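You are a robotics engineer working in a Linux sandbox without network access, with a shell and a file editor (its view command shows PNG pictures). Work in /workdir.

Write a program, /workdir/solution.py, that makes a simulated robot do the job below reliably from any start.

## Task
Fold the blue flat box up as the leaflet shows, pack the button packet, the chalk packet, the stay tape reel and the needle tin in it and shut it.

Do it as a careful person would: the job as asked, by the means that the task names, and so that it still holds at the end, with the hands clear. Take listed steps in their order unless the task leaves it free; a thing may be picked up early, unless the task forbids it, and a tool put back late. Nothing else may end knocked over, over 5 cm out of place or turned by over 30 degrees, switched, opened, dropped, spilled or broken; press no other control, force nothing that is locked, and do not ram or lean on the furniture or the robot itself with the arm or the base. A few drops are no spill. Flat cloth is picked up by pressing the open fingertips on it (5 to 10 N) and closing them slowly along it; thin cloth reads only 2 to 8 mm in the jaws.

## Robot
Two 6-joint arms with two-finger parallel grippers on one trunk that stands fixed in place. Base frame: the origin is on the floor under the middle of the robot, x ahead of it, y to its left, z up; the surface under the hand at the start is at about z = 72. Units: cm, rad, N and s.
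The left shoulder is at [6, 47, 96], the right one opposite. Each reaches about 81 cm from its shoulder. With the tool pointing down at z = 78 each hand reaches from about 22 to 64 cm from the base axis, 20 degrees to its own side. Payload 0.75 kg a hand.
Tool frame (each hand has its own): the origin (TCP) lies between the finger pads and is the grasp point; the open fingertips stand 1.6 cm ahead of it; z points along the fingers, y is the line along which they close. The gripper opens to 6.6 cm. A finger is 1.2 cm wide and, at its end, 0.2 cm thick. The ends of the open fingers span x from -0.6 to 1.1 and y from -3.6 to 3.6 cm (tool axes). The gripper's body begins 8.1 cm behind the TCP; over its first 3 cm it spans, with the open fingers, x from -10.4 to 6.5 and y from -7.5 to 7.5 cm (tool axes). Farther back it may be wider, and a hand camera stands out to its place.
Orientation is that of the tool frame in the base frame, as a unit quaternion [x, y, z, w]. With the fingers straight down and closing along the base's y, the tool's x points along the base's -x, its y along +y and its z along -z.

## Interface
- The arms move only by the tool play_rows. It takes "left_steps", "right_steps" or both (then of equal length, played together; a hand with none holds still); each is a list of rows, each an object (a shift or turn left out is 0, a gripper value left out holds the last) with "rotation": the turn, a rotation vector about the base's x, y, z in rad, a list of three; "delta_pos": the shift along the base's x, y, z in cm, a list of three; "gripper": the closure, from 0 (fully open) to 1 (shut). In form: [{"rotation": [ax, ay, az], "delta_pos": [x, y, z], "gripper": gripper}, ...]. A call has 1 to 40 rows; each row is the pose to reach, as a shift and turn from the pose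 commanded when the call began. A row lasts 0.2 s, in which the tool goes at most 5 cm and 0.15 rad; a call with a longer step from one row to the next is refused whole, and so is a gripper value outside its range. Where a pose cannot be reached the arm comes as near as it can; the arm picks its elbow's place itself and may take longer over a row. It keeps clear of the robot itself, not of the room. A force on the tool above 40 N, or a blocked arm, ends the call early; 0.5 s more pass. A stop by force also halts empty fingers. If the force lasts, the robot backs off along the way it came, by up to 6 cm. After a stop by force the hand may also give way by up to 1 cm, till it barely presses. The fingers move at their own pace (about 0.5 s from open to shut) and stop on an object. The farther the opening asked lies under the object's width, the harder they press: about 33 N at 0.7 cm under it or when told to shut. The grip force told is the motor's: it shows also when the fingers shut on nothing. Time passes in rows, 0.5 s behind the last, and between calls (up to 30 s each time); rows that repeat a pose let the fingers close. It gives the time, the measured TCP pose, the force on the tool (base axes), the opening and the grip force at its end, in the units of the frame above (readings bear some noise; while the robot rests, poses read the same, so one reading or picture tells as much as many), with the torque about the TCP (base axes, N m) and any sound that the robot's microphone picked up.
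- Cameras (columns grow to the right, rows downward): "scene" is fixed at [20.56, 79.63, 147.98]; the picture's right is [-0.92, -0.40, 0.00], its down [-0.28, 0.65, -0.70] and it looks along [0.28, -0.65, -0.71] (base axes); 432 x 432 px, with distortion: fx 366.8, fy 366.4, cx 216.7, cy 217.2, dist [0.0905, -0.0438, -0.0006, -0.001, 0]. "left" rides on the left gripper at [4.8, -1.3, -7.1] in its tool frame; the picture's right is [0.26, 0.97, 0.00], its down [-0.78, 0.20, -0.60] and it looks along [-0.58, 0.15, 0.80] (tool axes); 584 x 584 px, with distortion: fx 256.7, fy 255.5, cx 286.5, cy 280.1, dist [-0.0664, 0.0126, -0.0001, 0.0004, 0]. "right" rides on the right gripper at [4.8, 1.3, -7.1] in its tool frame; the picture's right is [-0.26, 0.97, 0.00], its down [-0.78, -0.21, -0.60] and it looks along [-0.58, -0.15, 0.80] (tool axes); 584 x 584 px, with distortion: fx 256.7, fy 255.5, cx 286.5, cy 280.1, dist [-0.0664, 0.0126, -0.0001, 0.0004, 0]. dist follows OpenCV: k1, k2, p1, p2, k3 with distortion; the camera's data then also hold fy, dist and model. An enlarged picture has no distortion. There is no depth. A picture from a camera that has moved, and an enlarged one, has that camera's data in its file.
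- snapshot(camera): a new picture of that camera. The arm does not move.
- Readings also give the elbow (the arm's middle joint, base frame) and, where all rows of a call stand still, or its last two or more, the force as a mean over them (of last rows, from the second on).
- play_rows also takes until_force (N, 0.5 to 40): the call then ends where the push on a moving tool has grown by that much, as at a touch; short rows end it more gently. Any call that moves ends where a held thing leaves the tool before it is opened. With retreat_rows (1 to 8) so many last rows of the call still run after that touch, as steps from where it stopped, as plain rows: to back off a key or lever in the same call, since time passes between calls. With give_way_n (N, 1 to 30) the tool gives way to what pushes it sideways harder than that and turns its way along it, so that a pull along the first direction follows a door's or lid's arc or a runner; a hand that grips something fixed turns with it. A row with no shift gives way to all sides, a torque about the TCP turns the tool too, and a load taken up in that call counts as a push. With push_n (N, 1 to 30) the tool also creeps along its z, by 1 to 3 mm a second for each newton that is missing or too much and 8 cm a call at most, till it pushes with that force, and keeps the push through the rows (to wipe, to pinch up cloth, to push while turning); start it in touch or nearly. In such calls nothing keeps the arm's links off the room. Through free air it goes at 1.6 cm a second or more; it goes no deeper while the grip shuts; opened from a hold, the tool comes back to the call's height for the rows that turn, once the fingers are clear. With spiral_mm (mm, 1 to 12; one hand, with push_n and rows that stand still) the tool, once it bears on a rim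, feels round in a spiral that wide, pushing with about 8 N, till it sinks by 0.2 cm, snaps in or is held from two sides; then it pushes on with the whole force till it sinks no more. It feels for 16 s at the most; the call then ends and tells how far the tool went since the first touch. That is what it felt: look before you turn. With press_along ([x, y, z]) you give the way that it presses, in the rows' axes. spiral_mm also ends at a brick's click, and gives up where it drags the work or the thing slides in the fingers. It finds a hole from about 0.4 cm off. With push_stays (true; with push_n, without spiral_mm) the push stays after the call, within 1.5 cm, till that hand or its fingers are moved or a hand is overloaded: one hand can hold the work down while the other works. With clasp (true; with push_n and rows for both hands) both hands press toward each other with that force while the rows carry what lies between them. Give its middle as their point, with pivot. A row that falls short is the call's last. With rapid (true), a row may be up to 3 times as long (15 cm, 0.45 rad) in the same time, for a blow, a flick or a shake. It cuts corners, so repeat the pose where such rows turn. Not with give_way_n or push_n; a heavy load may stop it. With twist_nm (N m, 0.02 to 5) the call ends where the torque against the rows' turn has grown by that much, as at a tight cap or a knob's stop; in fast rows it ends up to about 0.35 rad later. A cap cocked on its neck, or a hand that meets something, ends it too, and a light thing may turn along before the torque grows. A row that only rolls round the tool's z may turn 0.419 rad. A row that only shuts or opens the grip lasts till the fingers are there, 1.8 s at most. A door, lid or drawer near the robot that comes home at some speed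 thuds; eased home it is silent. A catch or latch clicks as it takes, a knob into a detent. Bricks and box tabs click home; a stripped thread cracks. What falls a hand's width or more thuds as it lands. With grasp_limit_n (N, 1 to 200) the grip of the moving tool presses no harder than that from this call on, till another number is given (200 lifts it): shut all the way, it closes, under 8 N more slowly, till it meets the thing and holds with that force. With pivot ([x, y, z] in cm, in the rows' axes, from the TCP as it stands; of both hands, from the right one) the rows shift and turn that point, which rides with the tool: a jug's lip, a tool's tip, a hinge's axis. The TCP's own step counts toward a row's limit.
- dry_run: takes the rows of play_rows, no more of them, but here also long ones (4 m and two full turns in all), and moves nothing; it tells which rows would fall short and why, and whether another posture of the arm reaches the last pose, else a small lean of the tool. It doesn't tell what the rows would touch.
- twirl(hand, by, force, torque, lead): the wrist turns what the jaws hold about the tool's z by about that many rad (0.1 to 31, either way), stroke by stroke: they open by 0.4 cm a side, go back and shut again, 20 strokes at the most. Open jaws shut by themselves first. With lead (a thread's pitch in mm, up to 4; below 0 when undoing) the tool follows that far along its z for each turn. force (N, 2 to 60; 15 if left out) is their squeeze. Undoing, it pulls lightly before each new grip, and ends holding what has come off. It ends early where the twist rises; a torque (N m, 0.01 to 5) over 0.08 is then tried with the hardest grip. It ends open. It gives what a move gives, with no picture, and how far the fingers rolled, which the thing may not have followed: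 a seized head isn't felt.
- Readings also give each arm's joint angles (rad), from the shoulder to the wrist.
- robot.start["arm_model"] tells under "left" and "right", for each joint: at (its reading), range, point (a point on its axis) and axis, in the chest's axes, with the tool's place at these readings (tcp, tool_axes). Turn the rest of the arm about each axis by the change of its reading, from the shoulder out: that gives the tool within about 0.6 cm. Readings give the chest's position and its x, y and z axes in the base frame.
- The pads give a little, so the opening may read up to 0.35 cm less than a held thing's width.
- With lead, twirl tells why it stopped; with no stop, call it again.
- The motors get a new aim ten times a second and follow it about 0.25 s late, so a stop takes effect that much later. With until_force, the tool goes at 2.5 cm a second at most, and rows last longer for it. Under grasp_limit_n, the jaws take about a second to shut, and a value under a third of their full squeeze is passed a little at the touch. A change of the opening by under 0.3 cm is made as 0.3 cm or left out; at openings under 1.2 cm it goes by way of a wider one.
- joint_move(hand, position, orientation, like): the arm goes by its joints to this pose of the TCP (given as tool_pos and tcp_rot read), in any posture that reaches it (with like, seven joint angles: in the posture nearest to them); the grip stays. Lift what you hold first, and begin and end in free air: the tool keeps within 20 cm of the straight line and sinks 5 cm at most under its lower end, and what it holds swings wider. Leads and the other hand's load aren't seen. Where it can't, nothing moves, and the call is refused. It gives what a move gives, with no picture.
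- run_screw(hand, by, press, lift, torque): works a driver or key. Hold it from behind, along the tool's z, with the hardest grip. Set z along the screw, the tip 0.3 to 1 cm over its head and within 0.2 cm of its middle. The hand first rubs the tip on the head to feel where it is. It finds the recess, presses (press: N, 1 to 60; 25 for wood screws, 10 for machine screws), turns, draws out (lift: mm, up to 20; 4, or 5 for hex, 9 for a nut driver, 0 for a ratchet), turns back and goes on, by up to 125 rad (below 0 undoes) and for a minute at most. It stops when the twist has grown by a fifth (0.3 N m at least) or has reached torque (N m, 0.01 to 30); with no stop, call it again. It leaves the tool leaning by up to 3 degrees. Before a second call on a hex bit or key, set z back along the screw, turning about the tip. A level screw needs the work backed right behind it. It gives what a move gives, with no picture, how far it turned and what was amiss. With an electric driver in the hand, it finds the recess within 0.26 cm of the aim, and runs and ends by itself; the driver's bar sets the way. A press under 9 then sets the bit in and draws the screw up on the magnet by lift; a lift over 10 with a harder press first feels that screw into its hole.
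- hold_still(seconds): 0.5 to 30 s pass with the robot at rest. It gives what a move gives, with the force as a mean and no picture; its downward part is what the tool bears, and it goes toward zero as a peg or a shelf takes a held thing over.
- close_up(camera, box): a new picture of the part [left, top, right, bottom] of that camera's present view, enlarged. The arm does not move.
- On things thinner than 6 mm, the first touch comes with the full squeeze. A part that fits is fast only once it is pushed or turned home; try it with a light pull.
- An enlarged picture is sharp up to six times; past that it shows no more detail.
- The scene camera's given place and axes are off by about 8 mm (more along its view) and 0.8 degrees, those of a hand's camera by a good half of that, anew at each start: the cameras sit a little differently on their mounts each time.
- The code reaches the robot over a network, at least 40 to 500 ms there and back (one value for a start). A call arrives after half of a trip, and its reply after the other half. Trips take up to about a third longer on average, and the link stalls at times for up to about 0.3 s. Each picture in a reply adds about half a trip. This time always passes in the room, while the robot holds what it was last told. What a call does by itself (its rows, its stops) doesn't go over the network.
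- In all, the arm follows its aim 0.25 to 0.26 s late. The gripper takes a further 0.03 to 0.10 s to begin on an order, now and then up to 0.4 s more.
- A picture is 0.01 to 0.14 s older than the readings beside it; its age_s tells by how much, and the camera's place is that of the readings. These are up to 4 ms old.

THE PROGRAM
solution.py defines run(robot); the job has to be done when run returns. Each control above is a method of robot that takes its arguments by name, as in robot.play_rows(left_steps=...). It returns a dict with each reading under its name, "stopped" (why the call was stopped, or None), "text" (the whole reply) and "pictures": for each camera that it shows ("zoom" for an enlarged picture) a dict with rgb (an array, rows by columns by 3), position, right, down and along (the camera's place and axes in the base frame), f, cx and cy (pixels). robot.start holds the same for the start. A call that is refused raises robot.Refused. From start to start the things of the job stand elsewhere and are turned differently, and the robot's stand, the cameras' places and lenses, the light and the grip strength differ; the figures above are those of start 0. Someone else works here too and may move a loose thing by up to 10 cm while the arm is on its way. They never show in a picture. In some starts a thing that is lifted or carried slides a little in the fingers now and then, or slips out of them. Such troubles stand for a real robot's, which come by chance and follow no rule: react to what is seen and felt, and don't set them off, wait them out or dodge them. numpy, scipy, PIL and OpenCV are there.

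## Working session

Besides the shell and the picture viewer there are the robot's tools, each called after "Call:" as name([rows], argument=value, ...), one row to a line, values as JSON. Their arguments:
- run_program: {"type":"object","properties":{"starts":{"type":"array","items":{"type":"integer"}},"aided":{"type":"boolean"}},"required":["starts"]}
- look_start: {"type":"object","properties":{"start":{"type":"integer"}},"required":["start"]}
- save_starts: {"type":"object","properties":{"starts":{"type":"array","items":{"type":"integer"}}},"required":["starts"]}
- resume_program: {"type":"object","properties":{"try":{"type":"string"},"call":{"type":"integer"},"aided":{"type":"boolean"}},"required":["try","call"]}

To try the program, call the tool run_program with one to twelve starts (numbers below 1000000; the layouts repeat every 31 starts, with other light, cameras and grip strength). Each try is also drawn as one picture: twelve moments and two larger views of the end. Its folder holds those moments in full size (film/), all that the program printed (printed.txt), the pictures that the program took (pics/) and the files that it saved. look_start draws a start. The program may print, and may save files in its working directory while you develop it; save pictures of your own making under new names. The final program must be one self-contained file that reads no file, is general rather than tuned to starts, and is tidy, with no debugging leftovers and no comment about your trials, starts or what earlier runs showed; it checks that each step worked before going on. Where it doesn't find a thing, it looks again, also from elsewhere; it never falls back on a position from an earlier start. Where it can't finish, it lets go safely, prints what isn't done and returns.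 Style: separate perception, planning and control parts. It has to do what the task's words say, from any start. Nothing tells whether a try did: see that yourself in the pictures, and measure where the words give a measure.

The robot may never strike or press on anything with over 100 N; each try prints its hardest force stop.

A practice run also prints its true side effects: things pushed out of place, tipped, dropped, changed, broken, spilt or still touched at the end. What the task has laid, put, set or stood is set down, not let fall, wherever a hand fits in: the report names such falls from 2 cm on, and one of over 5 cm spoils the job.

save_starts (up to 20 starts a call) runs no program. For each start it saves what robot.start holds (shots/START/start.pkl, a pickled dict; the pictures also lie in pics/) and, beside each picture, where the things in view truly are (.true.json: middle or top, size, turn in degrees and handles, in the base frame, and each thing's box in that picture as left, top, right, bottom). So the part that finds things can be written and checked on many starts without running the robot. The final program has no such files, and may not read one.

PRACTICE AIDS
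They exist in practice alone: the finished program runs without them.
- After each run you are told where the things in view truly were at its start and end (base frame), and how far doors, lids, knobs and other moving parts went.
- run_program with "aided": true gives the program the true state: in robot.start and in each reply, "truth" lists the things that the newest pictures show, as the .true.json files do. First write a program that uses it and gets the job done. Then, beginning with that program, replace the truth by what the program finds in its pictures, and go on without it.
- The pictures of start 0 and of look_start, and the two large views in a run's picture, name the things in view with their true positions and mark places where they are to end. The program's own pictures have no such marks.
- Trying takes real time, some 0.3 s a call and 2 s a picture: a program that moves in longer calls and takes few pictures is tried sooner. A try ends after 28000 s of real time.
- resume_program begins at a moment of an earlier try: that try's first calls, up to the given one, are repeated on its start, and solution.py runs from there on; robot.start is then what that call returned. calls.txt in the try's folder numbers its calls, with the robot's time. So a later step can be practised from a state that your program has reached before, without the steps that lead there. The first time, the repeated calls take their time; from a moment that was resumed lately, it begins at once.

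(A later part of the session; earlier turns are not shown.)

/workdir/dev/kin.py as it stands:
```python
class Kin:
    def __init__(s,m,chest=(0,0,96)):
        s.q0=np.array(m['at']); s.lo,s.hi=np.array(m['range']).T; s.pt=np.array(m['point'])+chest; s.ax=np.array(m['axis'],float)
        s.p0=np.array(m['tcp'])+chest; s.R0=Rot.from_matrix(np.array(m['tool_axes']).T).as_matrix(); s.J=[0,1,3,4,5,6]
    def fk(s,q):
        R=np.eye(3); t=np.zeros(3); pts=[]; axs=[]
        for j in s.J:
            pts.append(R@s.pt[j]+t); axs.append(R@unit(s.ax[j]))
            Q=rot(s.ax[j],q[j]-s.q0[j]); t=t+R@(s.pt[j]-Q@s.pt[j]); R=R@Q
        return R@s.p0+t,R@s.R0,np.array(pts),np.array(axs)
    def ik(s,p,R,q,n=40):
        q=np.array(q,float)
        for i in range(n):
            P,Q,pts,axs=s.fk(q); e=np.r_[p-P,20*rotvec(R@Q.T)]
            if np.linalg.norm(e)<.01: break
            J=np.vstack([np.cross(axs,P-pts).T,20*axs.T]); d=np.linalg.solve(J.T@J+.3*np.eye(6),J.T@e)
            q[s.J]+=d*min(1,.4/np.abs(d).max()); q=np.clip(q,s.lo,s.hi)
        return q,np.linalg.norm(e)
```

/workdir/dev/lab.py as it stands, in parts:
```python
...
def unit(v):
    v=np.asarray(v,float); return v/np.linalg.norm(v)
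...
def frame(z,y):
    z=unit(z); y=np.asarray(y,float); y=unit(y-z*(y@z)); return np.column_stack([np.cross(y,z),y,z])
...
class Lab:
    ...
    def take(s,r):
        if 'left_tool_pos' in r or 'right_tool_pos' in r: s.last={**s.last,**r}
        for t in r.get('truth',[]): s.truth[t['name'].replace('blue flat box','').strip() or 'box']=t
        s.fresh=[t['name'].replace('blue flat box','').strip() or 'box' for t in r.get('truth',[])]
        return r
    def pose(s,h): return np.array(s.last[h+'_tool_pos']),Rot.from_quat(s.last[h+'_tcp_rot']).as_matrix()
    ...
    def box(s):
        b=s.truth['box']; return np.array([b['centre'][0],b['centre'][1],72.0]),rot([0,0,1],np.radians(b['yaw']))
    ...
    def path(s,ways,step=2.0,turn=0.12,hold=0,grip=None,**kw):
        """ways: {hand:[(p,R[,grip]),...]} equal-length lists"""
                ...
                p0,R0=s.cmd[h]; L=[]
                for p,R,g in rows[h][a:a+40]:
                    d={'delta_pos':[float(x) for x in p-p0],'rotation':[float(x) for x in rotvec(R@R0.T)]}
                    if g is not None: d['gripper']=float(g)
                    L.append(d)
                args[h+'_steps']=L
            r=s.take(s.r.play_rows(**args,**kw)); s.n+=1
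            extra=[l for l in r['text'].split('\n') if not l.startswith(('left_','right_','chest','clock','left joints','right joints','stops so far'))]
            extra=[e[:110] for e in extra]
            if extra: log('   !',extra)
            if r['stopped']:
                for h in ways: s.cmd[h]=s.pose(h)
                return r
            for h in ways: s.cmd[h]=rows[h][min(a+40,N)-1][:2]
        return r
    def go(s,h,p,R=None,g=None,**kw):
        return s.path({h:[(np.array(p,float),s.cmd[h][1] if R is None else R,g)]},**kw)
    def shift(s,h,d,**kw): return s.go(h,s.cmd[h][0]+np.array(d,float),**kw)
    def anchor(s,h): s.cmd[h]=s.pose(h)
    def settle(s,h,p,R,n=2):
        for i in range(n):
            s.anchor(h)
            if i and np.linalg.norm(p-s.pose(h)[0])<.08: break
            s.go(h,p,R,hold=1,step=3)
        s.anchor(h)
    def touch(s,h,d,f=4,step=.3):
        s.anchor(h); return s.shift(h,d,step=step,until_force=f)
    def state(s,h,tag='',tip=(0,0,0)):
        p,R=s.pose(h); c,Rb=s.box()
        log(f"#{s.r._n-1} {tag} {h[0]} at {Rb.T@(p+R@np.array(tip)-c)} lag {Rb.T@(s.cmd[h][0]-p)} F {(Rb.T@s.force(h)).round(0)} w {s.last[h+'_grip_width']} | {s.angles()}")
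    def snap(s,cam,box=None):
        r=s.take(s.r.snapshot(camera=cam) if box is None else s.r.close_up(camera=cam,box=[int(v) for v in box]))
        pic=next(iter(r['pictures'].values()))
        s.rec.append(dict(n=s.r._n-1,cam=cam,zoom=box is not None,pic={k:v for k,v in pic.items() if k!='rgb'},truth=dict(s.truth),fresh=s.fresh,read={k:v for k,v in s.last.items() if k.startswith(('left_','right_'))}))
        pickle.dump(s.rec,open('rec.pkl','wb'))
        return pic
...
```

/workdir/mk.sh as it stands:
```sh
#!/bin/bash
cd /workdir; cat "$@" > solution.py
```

View /workdir/tmp/s.png

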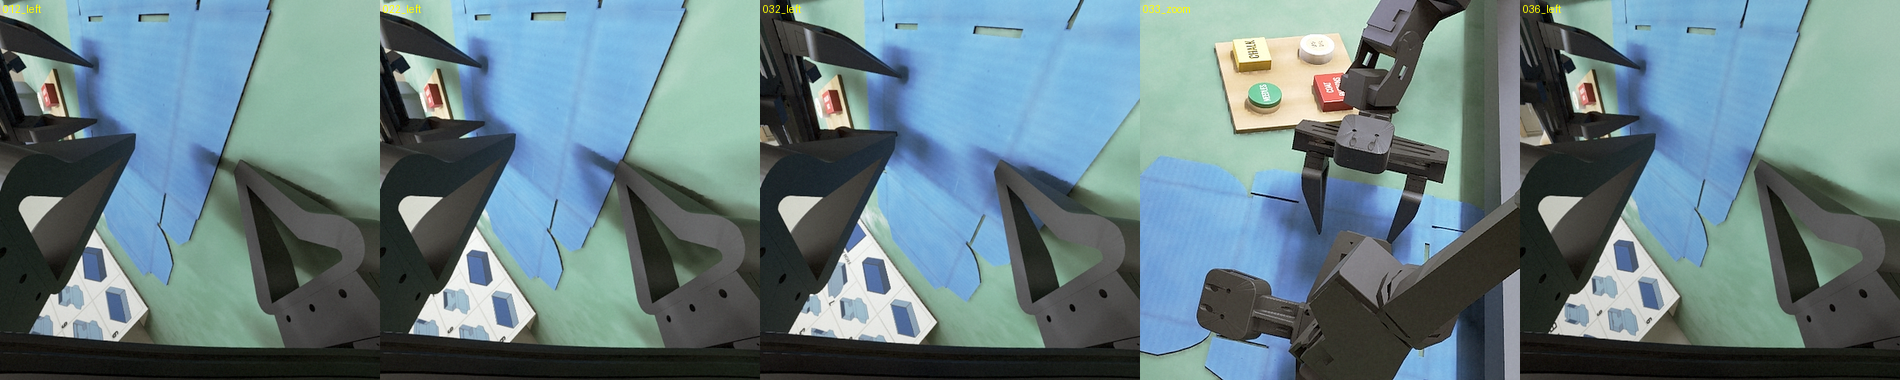

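```bash
cd /workdir; cat > dev/e3.py <<'EOF'
def run(robot):
    L=Lab(robot); c,Rb=L.box()
    B=lambda *v: c+Rb@np.array(v,float)
    V=lambda *v: Rb@np.array(v,float)
    s=np.sin; co=np.cos; rad=np.radians
    Rr=frame(V(-s(rad(30)),0,-co(rad(30))),V(0,-1,0))
    Rl=frame(V(s(rad(15)),0,-co(rad(15))),[0,0,-1])
    tipl=np.array([.25,3.3,1.6])
    tl=lambda *v: B(*v)-Rl@tipl
    st=lambda t='':L.state('left',t,tipl)
    L.path({'left':[(tl(-14.6,1,12),Rl),(tl(-14.6,1,2),Rl)],'right':[(B(7,1,14),Rr),(B(7,1,3),Rr)]},hold=1,step=3)
    L.settle('left',tl(-14.6,1,1),Rl); L.settle('right',B(7,1,3),Rr)
    L.touch('right',[0,0,-3],5); L.state('right')
    L.shift('right',[0,0,0],hold=8,push_n=12,push_stays=True,press_along=[0,0,-1]); L.state('right')
    L.touch('left',[0,0,-2],4); st()
    L.shift('left',[0,0,.1],hold=2); st()
    L.snap('left')
    for i in range(6):
        L.shift('left',V(.3,0,0),hold=1); st()
    L.snap('left'); L.state('right')
    for d in ((0,.3),(0,.3),(0.1,.4),(.2,.5),(.3,.5),(.4,.5),(.5,.5),(.7,.4),(1,.4),(1.5,0)):
        L.shift('left',V(d[0],0,d[1]),hold=1); st()
    L.snap('left'); L.snap('scene',[190,150,400,360])
    L.shift('left',V(-3,0,5),hold=1); st()
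    L.snap('left'); st()
EOF
./mk.sh dev/lab.py dev/kin.py dev/e3.py
```

```text
(no output)
```

Call:
run_program(starts=[1], aided=true)

```text
start 1: the program ran to its end; ended at 37 s after 31 calls; force stops 0; side effects: trim box is still touched; picture: runs/008_start1/film.png
truly, at the start (base frame, cm): blue flat box middle [29.0, 11.5, 72.1], turned -90.0 degrees; button packet middle [34.9, -15.9, 73.6], turned -68.0 degrees; blue flat box inside top [29.2, 11.5, 72.3], turned -90.0 degrees; chalk packet middle [46.1, -20.7, 73.6], turned -68.0 degrees; stay tape reel middle [38.1, -23.9, 73.6], turned -68.0 degrees; needle tin middle [42.9, -12.7, 73.6], turned -68.0 degrees; blue flat box back wall middle [38.8, 11.6, 72.1], turned to -0.0 degrees (shut 90.0, open 0.0); blue flat box right back ear middle [38.7, 0.1, 72.1], turned to 0.0 degrees (shut 90.0, open 0.0); blue flat box right side middle [29.0, 0.0, 72.1], turned to 0.0 degrees (shut 90.0, open 0.0); blue flat box lid middle [48.0, 11.6, 72.1], turned to -0.0 degrees (shut 90.0, open 0.0); blue flat box left back ear middle [38.7, 23.1, 72.1], turned to 0.0 degrees (shut 90.0, open 0.0); blue flat box left side middle [28.9, 23.1, 72.1], turned to 0.0 degrees (shut 90.0, open 0.0); blue flat box front wall middle [19.2, 11.5, 72.1], turned to -0.0 degrees (shut 90.0, open 0.0); blue flat box right lid wing middle [48.3, 1.1, 72.1], turned to 0.0 degrees (shut 90.0, open 0.0); blue flat box right front ear middle [19.0, 0.0, 72.1], turned to -0.0 degrees (shut 90.0, open 0.0); blue flat box wall top middle [16.5, 11.5, 72.1], turned to -0.0 degrees (shut 90.0, open 0.0)
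truly, at the end (base frame, cm): blue flat box middle [29.8, 11.4, 72.1], turned -86.0 degrees; button packet middle [34.9, -15.9, 73.6], turned -68.0 degrees; blue flat box inside top [30.0, 11.4, 72.3], turned -86.0 degrees; chalk packet middle [46.1, -20.7, 73.6], turned -68.0 degrees; stay tape reel middle [38.1, -23.9, 73.6], turned -68.0 degrees; needle tin middle [42.9, -12.7, 73.6], turned -68.0 degrees; blue flat box right side middle [30.7, -0.1, 72.2], turned to 1.3 degrees (shut 90.0, open 0.0); blue flat box right back ear middle [40.4, 0.6, 72.2], turned to 0.1 degrees (shut 90.0, open 0.0); blue flat box back wall middle [39.6, 12.1, 72.2], turned to 0.0 degrees (shut 90.0, open 0.0); blue flat box left side middle [29.0, 22.9, 72.4], turned to 5.2 degrees (shut 90.0, open 0.0); blue flat box right front ear middle [20.7, -0.8, 72.2], turned to 0.0 degrees (shut 90.0, open 0.0); blue flat box front wall middle [20.1, 10.6, 72.2], turned to 0.2 degrees (shut 90.0, open 0.0); blue flat box left back ear middle [38.7, 23.6, 72.4], turned to 0.0 degrees (shut 90.0, open 0.0); blue flat box wall top middle [17.4, 10.4, 72.2], turned to 0.0 degrees (shut 90.0, open 0.0); blue flat box left front ear middle [19.0, 22.1, 72.4], turned to 0.0 degrees (shut 90.0, open 0.0); blue flat box inner wall middle [14.8, 10.3, 72.2], turned to 0.0 degrees (shut 90.0, open 0.0)
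truly, parts that move: blue flat box back wall turns from 90 (shut) to 0 (open) degrees: -0 at the start, -0 to 0.4 on the way, 0 at the end; blue flat box right back ear turns from 90 (shut) to 0 (open) degrees: 0 at the start, 0 to 0.1 on the way, 0.1 at the end; blue flat box right side turns from 90 (shut) to 0 (open) degrees: 0 at the start, 0 to 1.4 on the way, 1.3 at the end; blue flat box lid turns from 90 (shut) to 0 (open) degrees: -0 at the start, -0 to -0 on the way, -0 at the end; blue flat box left back ear turns from 90 (shut) to 0 (open) degrees: 0 at the start, 0 to 0 on the way, 0 at the end; blue flat box left side turns from 90 (shut) to 0 (open) degrees: 0 at the start, 0 to 14.5 on the way, 5.2 at the end; blue flat box front wall turns from 90 (shut) to 0 (open) degrees: -0 at the start, -0 to 0.2 on the way, 0.2 at the end; blue flat box right lid wing turns from 90 (shut) to 0 (open) degrees: 0 at the start, 0 to 0.3 on the way, 0.3 at the end
```

```bash
cd /workdir; ./sheet.py -s 330 -c 5 -g 0.8
```

```text
   ! ['stopped in row 8 (right hand): the force on the tool changed by as much as was asked; the commanded pose now l']
#6  r at [7.11 1.01 1.63] lag [0. 0. 0.] F [-3.  2.  1.] w 6.59 | box [29.1, 11.8, 72.1] y-90.0 t0 
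#7  r at [7.03 0.94 1.58] lag [ 0.58 -0.23  0.05] F [ 5. -3. 12.] w 6.55 | box [29.4, 12.3, 72.1] y-90.0 t0 
   ! ['stopped in row 6 (left hand): the force on the tool changed by as much as was asked; the commanded pose now li']
#8  l at [-13.77   0.72   0.08] lag [0. 0. 0.] F [ 1. -1.  0.] w 6.55 | box [29.4, 12.4, 72.1] y-90.0 t0 
#9  l at [-13.77   0.71   0.09] lag [0.   0.01 0.09] F [ 1.  2. -1.] w 6.59 | box [29.4, 12.4, 72.1] y-90.0 t0 
#11  l at [-13.74   0.63   0.07] lag [0.27 0.08 0.11] F [-3. -3. -0.] w 6.59 | box [29.4, 12.4, 72.1] y-90.0 t0 
#12  l at [-13.71   0.63   0.09] lag [0.54 0.06 0.1 ] F [-5. -3.  1.] w 6.59 | box [29.4, 12.4, 72.1] y-90.0 t0 
#13  l at [-13.68   0.65   0.1 ] lag [0.81 0.03 0.1 ] F [-8. -3.  4.] w 6.59 | box [29.4, 12.4, 72.1] y-90.0 t0 
#14  l at [-13.67   0.65   0.09] lag [ 1.09 -0.    0.12] F [-13.  -6.   9.] w 6.59 | box [29.4, 12.4, 72.1] y-90.0 t0 
#15  l at [-13.65   0.67   0.08] lag [ 1.36 -0.04  0.14] F [-13.  -6.   9.] w 6.59 | box [29.4, 12.4, 72.1] y-90.0 t0 
#16  l at [-13.63   0.67   0.07] lag [ 1.64 -0.07  0.15] F [-16.  -7.  12.] w 6.59 | box [29.4, 12.4, 72.1] y-90.0 t0 
#17  r at [7.05 1.02 1.58] lag [ 0.66 -0.31  0.05] F [ 6. -3. 13.] w 6.55 | box [29.4, 12.4, 72.1] y-90.0 t0 
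#18  l at [-13.63   0.56   0.08] lag [ 1.63 -0.06  0.45] F [-14.  -4.   3.] w 6.59 | box [29.5, 12.4, 72.1] y-90.0 t0 
#19  l at [-13.69   0.78   0.11] lag [1.59 0.03 0.74] F [-11.  -2.  -2.] w 6.59 | box [29.4, 12.3, 72.1] y-89.0 t0 
#20  l at [-13.64   0.61   0.25] lag [1.63 0.19 1.01] F [-8.  1. -5.] w 6.59 | box [29.4, 12.3, 72.1] y-89.0 t0 left side=2
#21  l at [-13.69   0.76   0.63] lag [1.79 0.25 1.15] F [-9. -1. -6.] w 6.59 | box [29.4, 12.2, 72.2] y-88.0 t0 left side=6
#22  l at [-13.6    0.79   1.02] lag [1.99 0.29 1.27] F [-10.  -1.  -6.] w 6.59 | box [29.3, 12.2, 72.2] y-88.0 t0 left side=9
#23  l at [-13.54   0.62   1.31] lag [2.31 0.32 1.5 ] F [-13.  -1.  -6.] w 6.59 | box [29.4, 12.2, 72.3] y-88.0 t1 left side=12 right side=1
#24  l at [-13.48   0.65   1.83] lag [2.35 0.18 1.48] F [-13.  -0.  -6.] w 6.59 | box [29.7, 11.8, 72.4] y-87.0 t1 left side=14 right side=1
#25  l at [-11.44   0.76   2.93] lag [0.59 0.29 0.7 ] F [-1. -0. -3.] w 6.59 | box [29.8, 11.3, 72.1] y-86.0 t0 right side=1 left side=5
#26  l at [-10.48   0.86   3.35] lag [0.63 0.12 0.67] F [-1. -0. -3.] w 6.59 | box [29.8, 11.3, 72.1] y-86.0 t0 right side=1 left side=5
#27  l at [-8.63  0.92  3.96] lag [ 0.41 -0.03  0.02] F [-3. -2.  1.] w 6.59 | box [29.8, 11.4, 72.1] y-86.0 t0 right side=1 left side=5
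#30  l at [-11.06   1.11   8.63] lag [-0.17  0.01  0.36] F [ 3.  2. -2.] w 6.59 | box [29.8, 11.4, 72.1] y-86.0 t0 right side=1 left side=5
#31  l at [-11.06   1.11   8.63] lag [-0.17  0.01  0.36] F [ 3.  2. -2.] w 6.59 | box [29.8, 11.4, 72.1] y-86.0 t0 right side=1 left side=5

/workdir/runs/008_start1 5
```

View /workdir/tmp/s.png

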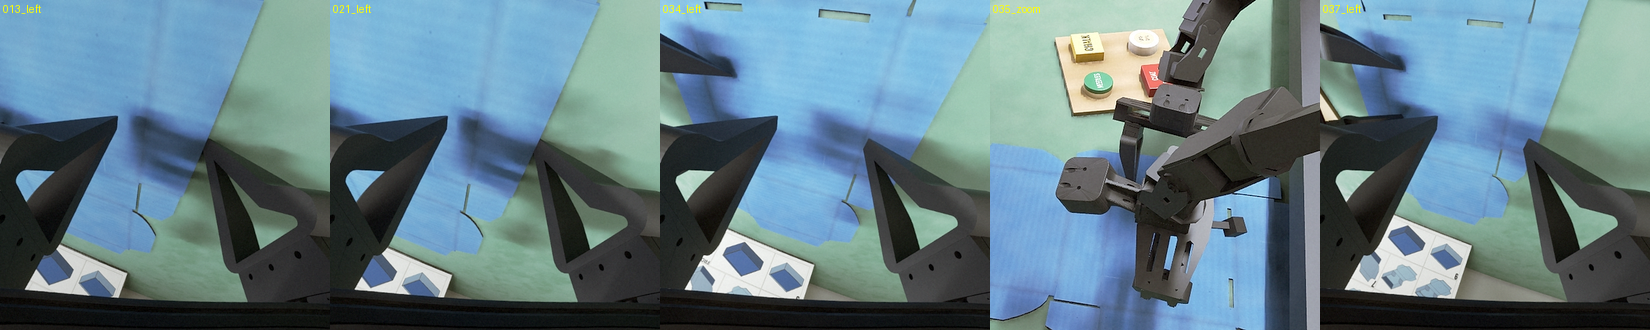

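```bash
cd /workdir
cat > dev/e4.py <<'EOF'
def run(robot):
    L=Lab(robot); c,Rb=L.box()
    B=lambda *v: c+Rb@np.array(v,float)
    V=lambda *v: Rb@np.array(v,float)
    s=np.sin; co=np.cos; rad=np.radians
    Rr=frame(V(-s(rad(40)),0,-co(rad(40))),V(0,-1,0))
    Rl=frame(V(s(rad(55)),0,-co(rad(55))),[0,0,-1])
    tipl=np.array([.25,3.3,1.6])
    tl=lambda *v: B(*v)-Rl@tipl
    st=lambda t='':L.state('left',t,tipl)
    L.shift('right',[0,0,2])
    L.path({'left':[(tl(-15,0,5),Rl),(tl(-15,0,2),Rl)],'right':[(B(0,0,3),Rr),(B(0,0,3),Rr)]},hold=1,step=3)
    L.settle('left',tl(-15,0,1),Rl); L.settle('right',B(0,0,3),Rr)
    L.touch('right',[0,0,-3],5); L.state('right')
    L.shift('right',[0,0,0],hold=8,push_n=10,push_stays=True,press_along=[0,0,-1]); L.state('right')
    c,Rb=L.box()
    L.touch('left',[0,0,-2],4); st()
    L.shift('left',[0,0,.3],hold=2); st()
    for i in range(3):
        L.shift('left',V(.8,0,0.03),hold=1); st()
    L.snap('left')
    def arc(a,r): return tl(-9.15-r*co(rad(a)),0,.15+r*s(rad(a)))
    for a,r in((20,3.3),(40,3.3),(0,5.5),(30,3.3),(60,3.3),(25,4.5),(60,3.3),(90,3.3),(50,3.5),(90,3.3),(110,3.3),(70,3.5),(110,3.3),(130,3.5),(90,3.5),(70,3.5)):
        L.go('left',arc(a,r)+[0,0,.4*(a==0)],hold=1,step=1); st(f'a{a}')
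    L.snap('left'); L.snap('scene',[190,150,400,360])
    L.take(robot.hold_still(seconds=20)); st()
EOF
./mk.sh dev/lab.py dev/kin.py dev/e4.py
```

```text
(no output)
```

Call:
resume_program(try="008_start1", call=31, aided=true)

```text
start 1: the program ran to its end; ended at 98 s after 32 calls; force stops 0; side effects: trim box is still touched; picture: runs/009_start1/film.png
truly, at the start (base frame, cm): blue flat box middle [29.0, 11.5, 72.1], turned -90.0 degrees; button packet middle [34.9, -15.9, 73.6], turned -68.0 degrees; blue flat box inside top [29.2, 11.5, 72.3], turned -90.0 degrees; chalk packet middle [46.1, -20.7, 73.6], turned -68.0 degrees; stay tape reel middle [38.1, -23.9, 73.6], turned -68.0 degrees; needle tin middle [42.9, -12.7, 73.6], turned -68.0 degrees; blue flat box back wall middle [38.8, 11.6, 72.1], turned to -0.0 degrees (shut 90.0, open 0.0); blue flat box right back ear middle [38.7, 0.1, 72.1], turned to 0.0 degrees (shut 90.0, open 0.0); blue flat box right side middle [29.0, 0.0, 72.1], turned to 0.0 degrees (shut 90.0, open 0.0); blue flat box lid middle [48.0, 11.6, 72.1], turned to -0.0 degrees (shut 90.0, open 0.0); blue flat box left back ear middle [38.7, 23.1, 72.1], turned to 0.0 degrees (shut 90.0, open 0.0); blue flat box left side middle [28.9, 23.1, 72.1], turned to 0.0 degrees (shut 90.0, open 0.0); blue flat box front wall middle [19.2, 11.5, 72.1], turned to -0.0 degrees (shut 90.0, open 0.0); blue flat box right lid wing middle [48.3, 1.1, 72.1], turned to 0.0 degrees (shut 90.0, open 0.0); blue flat box right front ear middle [19.0, 0.0, 72.1], turned to -0.0 degrees (shut 90.0, open 0.0); blue flat box wall top middle [16.5, 11.5, 72.1], turned to -0.0 degrees (shut 90.0, open 0.0)
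truly, at the end (base frame, cm): blue flat box middle [29.6, 15.2, 72.1], turned -87.0 degrees; button packet middle [34.9, -15.9, 73.6], turned -68.0 degrees; blue flat box inside top [29.8, 15.2, 72.3], turned -87.0 degrees; chalk packet middle [46.1, -20.7, 73.6], turned -68.0 degrees; stay tape reel middle [38.1, -23.9, 73.6], turned -68.0 degrees; needle tin middle [42.9, -12.7, 73.6], turned -68.0 degrees; blue flat box left side middle [28.9, 26.7, 72.3], turned to 4.3 degrees (shut 90.0, open 0.0); blue flat box right side middle [30.3, 3.7, 72.2], turned to 1.2 degrees (shut 90.0, open 0.0); blue flat box back wall middle [39.4, 15.8, 72.2], turned to 0.0 degrees (shut 90.0, open 0.0); blue flat box front wall middle [19.8, 14.6, 72.2], turned to 0.0 degrees (shut 90.0, open 0.0); blue flat box left front ear middle [18.9, 26.1, 72.3], turned to 0.0 degrees (shut 90.0, open 0.0); blue flat box left back ear middle [38.6, 27.3, 72.3], turned to 0.0 degrees (shut 90.0, open 0.0); blue flat box right back ear middle [40.0, 4.3, 72.2], turned to 0.1 degrees (shut 90.0, open 0.0); blue flat box wall top middle [17.2, 14.5, 72.2], turned to -0.0 degrees (shut 90.0, open 0.0); blue flat box right front ear middle [20.3, 3.1, 72.2], turned to 0.0 degrees (shut 90.0, open 0.0); blue flat box inner wall middle [14.5, 14.3, 72.2], turned to -0.0 degrees (shut 90.0, open 0.0)
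truly, parts that move: blue flat box back wall turns from 90 (shut) to 0 (open) degrees: -0 at the start, -0 to 0.4 on the way, 0 at the end; blue flat box right back ear turns from 90 (shut) to 0 (open) degrees: 0 at the start, 0 to 0.1 on the way, 0.1 at the end; blue flat box right side turns from 90 (shut) to 0 (open) degrees: 0 at the start, 0 to 1.4 on the way, 1.2 at the end; blue flat box lid turns from 90 (shut) to 0 (open) degrees: -0 at the start, -0 to -0 on the way, -0 at the end; blue flat box left back ear turns from 90 (shut) to 0 (open) degrees: 0 at the start, 0 to 0 on the way, 0 at the end; blue flat box left side turns from 90 (shut) to 0 (open) degrees: 0 at the start, 0 to 14.5 on the way, 4.3 at the end; blue flat box front wall turns from 90 (shut) to 0 (open) degrees: -0 at the start, -0 to 0.2 on the way, 0 at the end; blue flat box right lid wing turns from 90 (shut) to 0 (open) degrees: 0 at the start, 0 to 0.3 on the way, 0.3 at the end
```

```bash
cd /workdir; ./sheet.py -s 400 -c 3 -g 0.8
```

```text
   ! ['stopped in row 5 (right hand): the force on the tool changed by as much as was asked; the commanded pose now l']
#6  r at [2.74 0.1  2.23] lag [0. 0. 0.] F [ 1. -0. -1.] w 6.59 | box [29.1, 14.3, 72.2] y-87.0 t0 left side=5 right side=1
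#7  r at [2.75 0.09 1.58] lag [ 0.57 -0.32  0.65] F [ 6. -4. 11.] w 6.55 | box [29.4, 14.9, 72.1] y-87.0 t0 left side=5 right side=1
   ! ['stopped in row 3 (left hand): the force on the tool changed by as much as was asked; the commanded pose now li']
#8  l at [-11.47   0.03   0.74] lag [0. 0. 0.] F [ 1. -0. -2.] w 6.59 | box [29.4, 14.9, 72.1] y-87.0 t0 left side=2 right side=1
#9  l at [-11.44  -0.02   0.98] lag [-0.03 -0.06  0.06] F [-0.  2. -4.] w 6.59 | box [29.5, 14.9, 72.1] y-87.0 t0 left side=4 right side=1
#10  l at [-10.84  -0.31   0.93] lag [0.16 0.21 0.15] F [-1. -1. -3.] w 6.59 | box [29.5, 14.9, 72.1] y-87.0 t0 left side=4 right side=1
#11  l at [-10.06  -0.49   0.95] lag [0.17 0.38 0.16] F [-1. -2. -4.] w 6.59 | box [29.5, 14.9, 72.1] y-87.0 t0 left side=4 right side=1
#12  l at [-9.22 -0.5   0.97] lag [0.23 0.38 0.17] F [-2. -1. -4.] w 6.59 | box [29.5, 15.0, 72.1] y-87.0 t0 left side=4 right side=1
#14 a20 l at [-12.    -0.26   1.07] lag [-0.17  0.1   0.22] F [ 2.  1. -4.] w 6.59 | box [29.5, 15.0, 72.1] y-87.0 t0 left side=4 right side=1
#15 a40 l at [-11.59   0.02   2.12] lag [ 0.01 -0.15  0.15] F [-0.  1. -5.] w 6.59 | box [29.5, 15.0, 72.1] y-87.0 t0 left side=4 right side=1
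#16 a0 l at [-14.3    0.05   0.84] lag [-0.26 -0.16 -0.29] F [0. 0. 2.] w 6.59 | box [29.5, 15.0, 72.1] y-87.0 t0 left side=4 right side=1
#17 a30 l at [-11.9   -0.31   1.67] lag [-0.01  0.15  0.13] F [-0.  0. -4.] w 6.59 | box [29.5, 15.0, 72.1] y-87.0 t0 left side=4 right side=1
#18 a60 l at [-10.77  -0.18   2.87] lag [0.06 0.04 0.14] F [-0.  2. -4.] w 6.59 | box [29.5, 15.0, 72.1] y-87.0 t0 left side=4 right side=1
#19 a25 l at [-12.84   0.14   2.3 ] lag [-0.29 -0.25 -0.25] F [1. 0. 1.] w 6.59 | box [29.5, 15.0, 72.1] y-87.0 t0 left side=4 right side=1
#20 a60 l at [-10.93  -0.41   2.84] lag [0.21 0.24 0.18] F [-2. -2. -4.] w 6.59 | box [29.5, 15.0, 72.1] y-87.0 t0 left side=4 right side=1
#21 a90 l at [-9.23 -0.55  3.23] lag [0.26 0.38 0.23] F [-1. -2. -3.] w 6.59 | box [29.5, 15.1, 72.1] y-87.0 t0 left side=4 right side=1
#22 a50 l at [-11.04   0.07   3.18] lag [-0.16 -0.19 -0.35] F [1. 2. 2.] w 6.59 | box [29.5, 15.1, 72.1] y-87.0 t0 left side=4 right side=1
#23 a90 l at [-9.21 -0.57  3.36] lag [0.24 0.4  0.1 ] F [-1. -1. -4.] w 6.59 | box [29.5, 15.1, 72.1] y-87.0 t0 left side=4 right side=1
#24 a110 l at [-7.99 -0.17  3.53] lag [ 0.17  0.05 -0.28] F [-2. -2.  3.] w 6.59 | box [29.5, 15.1, 72.1] y-87.0 t0 left side=4 right side=1
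#25 a70 l at [-10.02  -0.28   3.35] lag [-0.15  0.12  0.1 ] F [ 1.  3. -3.] w 6.59 | box [29.5, 15.1, 72.1] y-87.0 t0 left side=4 right side=1
#26 a110 l at [-7.96 -0.18  3.53] lag [ 0.13 -0.04 -0.28] F [-2. -1.  1.] w 6.59 | box [29.6, 15.1, 72.1] y-87.0 t0 left side=4 right side=1
#27 a130 l at [-6.92 -0.18  3.07] lag [ 0.21 -0.06 -0.24] F [-2. -1.  3.] w 6.59 | box [29.6, 15.1, 72.1] y-87.0 t0 left side=4 right side=1
#28 a90 l at [-8.81 -0.31  3.52] lag [-0.17  0.07  0.13] F [ 1.  1. -3.] w 6.59 | box [29.6, 15.1, 72.1] y-87.0 t0 left side=4 right side=1
#29 a70 l at [-10.01  -0.17   3.55] lag [-0.15 -0.07 -0.11] F [ 2.  1. -1.] w 6.59 | box [29.6, 15.1, 72.1] y-87.0 t0 left side=4 right side=1
#32  l at [-10.02  -0.24   3.54] lag [-0.04 -0.01 -0.1 ] F [ 1. -0.  0.] w 6.59 | box [29.6, 15.2, 72.1] y-87.0 t0 left side=4 right side=1

/workdir/runs/009_start1 4
```

View /workdir/tmp/s.png

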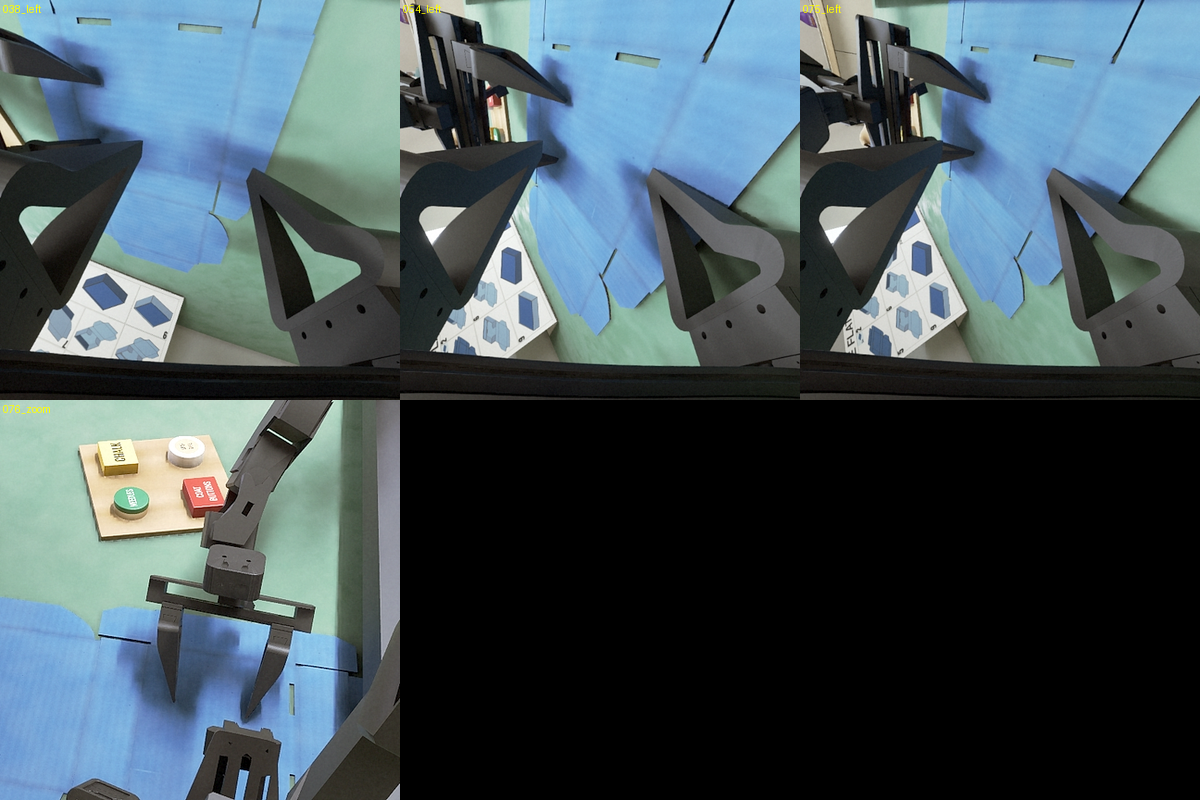

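```bash
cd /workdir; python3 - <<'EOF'
s=open('dev/lab.py').read()
a=s.index("    def touch"); b=s.index("    def state")
s=s[:a]+'''    def touch(s,h,d,f=4,step=.3):
        d=np.array(d,float); end=s.pose(h)[0]+d
        for i in range(4):
            s.anchor(h); p=s.pose(h)[0]; r=s.shift(h,unit(d)*max((end-p)@unit(d),.5),step=step,until_force=f)
            if not r['stopped'] or (i and (s.pose(h)[0]-p)@unit(d)<.12): break
        return r
'''+s[b:]
s=s.replace("extra=[e[:110] for e in extra]","extra=[e[:110] for e in extra if 'as much as was asked' not in e]")
open('dev/lab.py','w').write(s)
s=open('dev/e4.py').read()
s=s.replace("L.shift('right',[0,0,2])","L.shift('right',[0,0,5],hold=1); L.anchor('right'); L.state('right')")
s=s.replace("(tl(-15,0,5),Rl),(tl(-15,0,2),Rl)","(tl(-17,0,7),Rl),(tl(-17,0,3),Rl)").replace("(B(0,0,3),Rr),(B(0,0,3),Rr)","(B(-2,0,5),Rr),(B(-2,0,3),Rr)")
s=s.replace("L.settle('left',tl(-15,0,1),Rl); L.settle('right',B(0,0,3),Rr)","L.settle('right',B(-2,0,2.5),Rr)")
s=s.replace("    c,Rb=L.box()\n    L.touch","    c,Rb=L.box(); L.settle('left',tl(-14.8,0,1),Rl)\n    L.touch")
open('dev/e4.py','w').write(s)
EOF
./mk.sh dev/lab.py dev/kin.py dev/e4.py
```

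```text
(no output)
```

Call:
resume_program(try="008_start1", call=31, aided=true)

```text
start 1: the program ran to its end; ended at 104 s after 35 calls; force stops 0; side effects: trim box is still touched; picture: runs/010_start1/film.png
truly, at the start (base frame, cm): blue flat box middle [29.0, 11.5, 72.1], turned -90.0 degrees; button packet middle [34.9, -15.9, 73.6], turned -68.0 degrees; blue flat box inside top [29.2, 11.5, 72.3], turned -90.0 degrees; chalk packet middle [46.1, -20.7, 73.6], turned -68.0 degrees; stay tape reel middle [38.1, -23.9, 73.6], turned -68.0 degrees; needle tin middle [42.9, -12.7, 73.6], turned -68.0 degrees; blue flat box back wall middle [38.8, 11.6, 72.1], turned to -0.0 degrees (shut 90.0, open 0.0); blue flat box right back ear middle [38.7, 0.1, 72.1], turned to 0.0 degrees (shut 90.0, open 0.0); blue flat box right side middle [29.0, 0.0, 72.1], turned to 0.0 degrees (shut 90.0, open 0.0); blue flat box lid middle [48.0, 11.6, 72.1], turned to -0.0 degrees (shut 90.0, open 0.0); blue flat box left back ear middle [38.7, 23.1, 72.1], turned to 0.0 degrees (shut 90.0, open 0.0); blue flat box left side middle [28.9, 23.1, 72.1], turned to 0.0 degrees (shut 90.0, open 0.0); blue flat box front wall middle [19.2, 11.5, 72.1], turned to -0.0 degrees (shut 90.0, open 0.0); blue flat box right lid wing middle [48.3, 1.1, 72.1], turned to 0.0 degrees (shut 90.0, open 0.0); blue flat box right front ear middle [19.0, 0.0, 72.1], turned to -0.0 degrees (shut 90.0, open 0.0); blue flat box wall top middle [16.5, 11.5, 72.1], turned to -0.0 degrees (shut 90.0, open 0.0)
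truly, at the end (base frame, cm): blue flat box middle [31.3, 10.3, 72.1], turned -81.0 degrees; button packet middle [34.9, -15.9, 73.6], turned -68.0 degrees; blue flat box inside top [31.4, 10.3, 72.3], turned -81.0 degrees; chalk packet middle [46.1, -20.7, 73.6], turned -68.0 degrees; stay tape reel middle [38.1, -23.9, 73.6], turned -68.0 degrees; needle tin middle [42.9, -12.7, 73.6], turned -68.0 degrees; blue flat box left side middle [29.5, 21.0, 73.8], turned to 44.8 degrees (shut 90.0, open 0.0); blue flat box back wall middle [40.9, 11.9, 72.1], turned to 0.0 degrees (shut 90.0, open 0.0); blue flat box left front ear middle [19.7, 19.4, 73.8], turned to 0.0 degrees (shut 90.0, open 0.0); blue flat box left back ear middle [39.1, 22.5, 73.8], turned to 0.0 degrees (shut 90.0, open 0.0); blue flat box front wall middle [21.6, 8.7, 72.2], turned to 0.0 degrees (shut 90.0, open 0.0); blue flat box wall top middle [18.9, 8.3, 72.2], turned to -0.0 degrees (shut 90.0, open 0.0); blue flat box right side middle [33.1, -1.1, 72.2], turned to 1.2 degrees (shut 90.0, open 0.0); blue flat box inner wall middle [16.3, 7.9, 72.2], turned to -0.0 degrees (shut 90.0, open 0.0); blue flat box right back ear middle [42.7, 0.5, 72.2], turned to 0.2 degrees (shut 90.0, open 0.0); blue flat box lid middle [50.0, 13.3, 72.2], turned to -0.0 degrees (shut 90.0, open 0.0)
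truly, parts that move: blue flat box back wall turns from 90 (shut) to 0 (open) degrees: -0 at the start, -0 to -0 on the way, 0 at the end; blue flat box right back ear turns from 90 (shut) to 0 (open) degrees: 0 at the start, 0 to 0.2 on the way, 0.2 at the end; blue flat box right side turns from 90 (shut) to 0 (open) degrees: 0 at the start, 0 to 1.3 on the way, 1.2 at the end; blue flat box lid turns from 90 (shut) to 0 (open) degrees: -0 at the start, -0 to -0 on the way, -0 at the end; blue flat box left back ear turns from 90 (shut) to 0 (open) degrees: 0 at the start, 0 to 0 on the way, 0 at the end; blue flat box left side turns from 90 (shut) to 0 (open) degrees: 0 at the start, 0 to 91.7 on the way, 44.8 at the end; blue flat box front wall turns from 90 (shut) to 0 (open) degrees: -0 at the start, -0 to 0.2 on the way, 0 at the end; blue flat box right lid wing turns from 90 (shut) to 0 (open) degrees: 0 at the start, 0 to 0 on the way, 0 at the end
```

```bash
cd /workdir; ./sheet.py -s 400 -c 4 -g 0.8
```

```text
#1  r at [6.76 0.01 3.81] lag [0. 0. 0.] F [-5.  3. -3.] w 6.59 | box [29.5, 11.2, 72.2] y-86.0 t0 right side=1 left side=5
#6  r at [-2.23  0.2   1.52] lag [0. 0. 0.] F [-0. -0.  1.] w 6.59 | box [29.7, 11.7, 72.1] y-86.0 t0 left side=5 right side=1
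#7  r at [-2.36  0.17  1.45] lag [ 0.61 -0.3   0.07] F [ 5. -3. 11.] w 6.55 | box [30.0, 12.2, 72.1] y-86.0 t0 left side=5 right side=1
#11  l at [-14.73  -0.11   0.32] lag [0. 0. 0.] F [-1. -0.  4.] w 6.55 | box [30.0, 12.3, 72.1] y-86.0 t0 left side=5 right side=1
#12  l at [-14.72  -0.11   0.34] lag [-0.01  0.01  0.28] F [ 0.  1. -3.] w 6.59 | box [30.0, 12.3, 72.1] y-86.0 t0 left side=5 right side=1
#13  l at [-14.01  -0.38   0.42] lag [0.15 0.17 0.23] F [-1. -1. -3.] w 6.59 | box [30.1, 12.4, 72.1] y-86.0 t0 left side=5 right side=1
#14  l at [-13.3   -0.27   0.42] lag [0.23 0.07 0.26] F [-3. -1. -3.] w 6.59 | box [30.1, 12.4, 72.1] y-86.0 t0 left side=6 right side=1
#15  l at [-12.58  -0.28   0.41] lag [0.3  0.07 0.31] F [-2. -1. -3.] w 6.59 | box [30.1, 12.4, 72.1] y-86.0 t0 left side=11 right side=1
#17 a20 l at [-12.4   -0.24   0.73] lag [0.29 0.1  0.56] F [-3. -0. -5.] w 6.59 | box [30.1, 12.4, 72.1] y-86.0 t0 left side=15 right side=1
#18 a40 l at [-12.02  -0.13   1.52] lag [ 0.47 -0.02  0.76] F [-4.  1. -8.] w 6.59 | box [30.1, 12.4, 72.1] y-86.0 t0 left side=26 right side=1
#19 a0 l at [-14.13   0.21   0.71] lag [-0.34 -0.38 -0.16] F [1. 1. 2.] w 6.59 | box [30.2, 12.4, 72.1] y-86.0 t0 left side=10 right side=1
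#20 a30 l at [-12.41  -0.29   1.24] lag [0.53 0.04 0.57] F [-5.  0. -5.] w 6.59 | box [30.2, 12.4, 72.1] y-86.0 t0 left side=21 right side=1
#21 a60 l at [-11.5   -0.33   2.26] lag [0.81 0.06 0.77] F [-6. -1. -8.] w 6.59 | box [30.2, 12.4, 72.1] y-86.0 t0 left side=38 right side=1
#22 a25 l at [-12.82  -0.14   2.17] lag [-0.25 -0.15 -0.12] F [2. 1. 1.] w 6.59 | box [30.3, 12.4, 72.1] y-86.0 t0 left side=29 right side=1
#23 a60 l at [-11.54  -0.45   2.38] lag [0.85 0.08 0.65] F [-7. -1. -5.] w 6.59 | box [30.3, 12.4, 72.1] y-86.0 t0 left side=39 right side=1
#24 a90 l at [-10.49  -0.53   2.66] lag [0.97 0.1  0.81] F [-9. -2. -4.] w 6.59 | box [30.7, 12.0, 72.1] y-84.0 t0 left side=58 right side=1
#25 a50 l at [-11.45  -0.27   2.77] lag [-0.25  0.01  0.06] F [ 0.  0. -1.] w 6.59 | box [30.7, 12.0, 72.1] y-84.0 t0 left side=47 right side=1
#26 a90 l at [-10.43  -0.3    2.67] lag [ 0.93 -0.12  0.8 ] F [-8. -2. -5.] w 6.59 | box [30.7, 12.0, 72.1] y-84.0 t0 left side=60 right side=1
#27 a110 l at [-9.01 -0.27  2.88] lag [ 0.65 -0.14  0.38] F [-8. -2.  1.] w 6.59 | box [30.7, 12.0, 72.1] y-84.0 t0 left side=92 right side=1
#28 a70 l at [-10.57  -0.29   3.  ] lag [-0.1  -0.04  0.45] F [ 2.  2. -5.] w 6.59 | box [30.7, 12.0, 72.1] y-84.0 t0 left side=62 right side=1
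#29 a110 l at [-9.47 -0.28  3.14] lag [ 0.4  -0.17  0.11] F [-6. -3.  4.] w 6.59 | box [31.0, 11.3, 72.1] y-83.0 t0 left side=81 right side=1
#30 a130 l at [-9.38 -0.09  2.7 ] lag [ 0.39 -0.29  0.13] F [-7. -1.  4.] w 6.59 | box [31.3, 10.3, 72.1] y-81.0 t0 left side=81 right side=1
#31 a90 l at [-11.1   -0.24   3.16] lag [-0.14  0.06  0.5 ] F [ 1.  2. -6.] w 6.59 | box [31.3, 10.3, 72.1] y-81.0 t0 left side=55 right side=1
#32 a70 l at [-12.19  -0.06   3.17] lag [-0.23 -0.04  0.28] F [ 1.  2. -3.] w 6.59 | box [31.3, 10.3, 72.1] y-81.0 t0 left side=45 right side=1
#35  l at [-12.29  -0.08   3.26] lag [-0.13 -0.01  0.18] F [ 1. -0. -2.] w 6.59 | box [31.3, 10.3, 72.1] y-81.0 t0 left side=45 right side=1

/workdir/runs/010_start1 4
```

View /workdir/tmp/s.png

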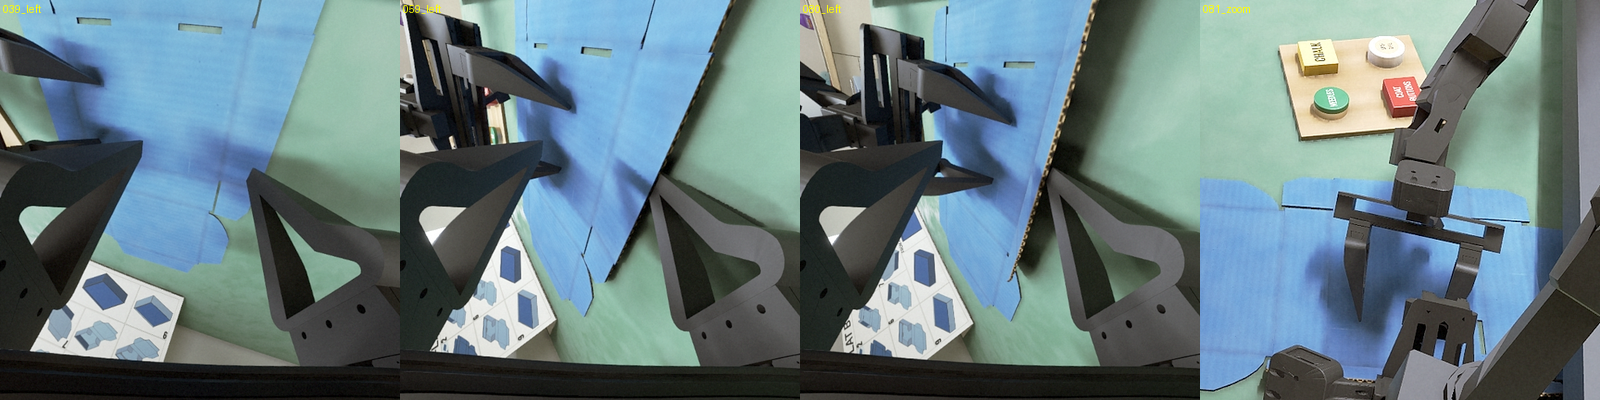

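```bash
cd /workdir
cat > dev/e5.py <<'EOF'
def run(robot):
    L=Lab(robot); c,Rb=L.box()
    B=lambda *v: c+Rb@np.array(v,float)
    V=lambda *v: Rb@np.array(v,float)
    s=np.sin; co=np.cos; rad=np.radians
    Rl=frame(V(s(rad(55)),0,-co(rad(55))),[0,0,-1])
    tipl=np.array([.25,3.3,1.6])
    tl=lambda *v: B(*v)-Rl@tipl
    st=lambda t='':L.state('left',t,tipl)
    L.shift('left',V(-2,0,0),hold=1); st('free')
    L.shift('right',[0,0,5],hold=1); L.anchor('right')
    Rr=frame(V(-s(rad(40)),0,-co(rad(40))),V(0,1,0)); Rr=L.pose('right')[1]
    L.settle('right',B(1,0,2.5),Rr)
    L.touch('right',[0,0,-3],5)
    L.shift('right',[0,0,0],hold=8,push_n=25,push_stays=True,press_along=[0,0,-1]); L.state('right')
    c,Rb=L.box(); L.anchor('left')
    def arc(a,r): return tl(-9.15-r*co(rad(a)),0,.15+r*s(rad(a)))
    def sweep(a0,a1,r=4):
        n=int(abs(a1-a0)/15)+1
        L.path({'left':[(arc(a,r),Rl) for a in np.linspace(a0,a1,n+1)]},hold=1,step=1); st(f'a{a1}')
    sweep(30,90); sweep(90,120); sweep(120,25); sweep(25,135); sweep(135,25)
    sweep(25,150); sweep(150,35); sweep(35,165); sweep(165,180); L.snap('left'); sweep(180,40)
    L.take(robot.hold_still(seconds=20)); st()
    sweep(40,120); L.take(robot.hold_still(seconds=25)); st(); sweep(120,40)
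    L.snap('left')
EOF
./mk.sh dev/lab.py dev/kin.py dev/e5.py
```

```text
(no output)
```

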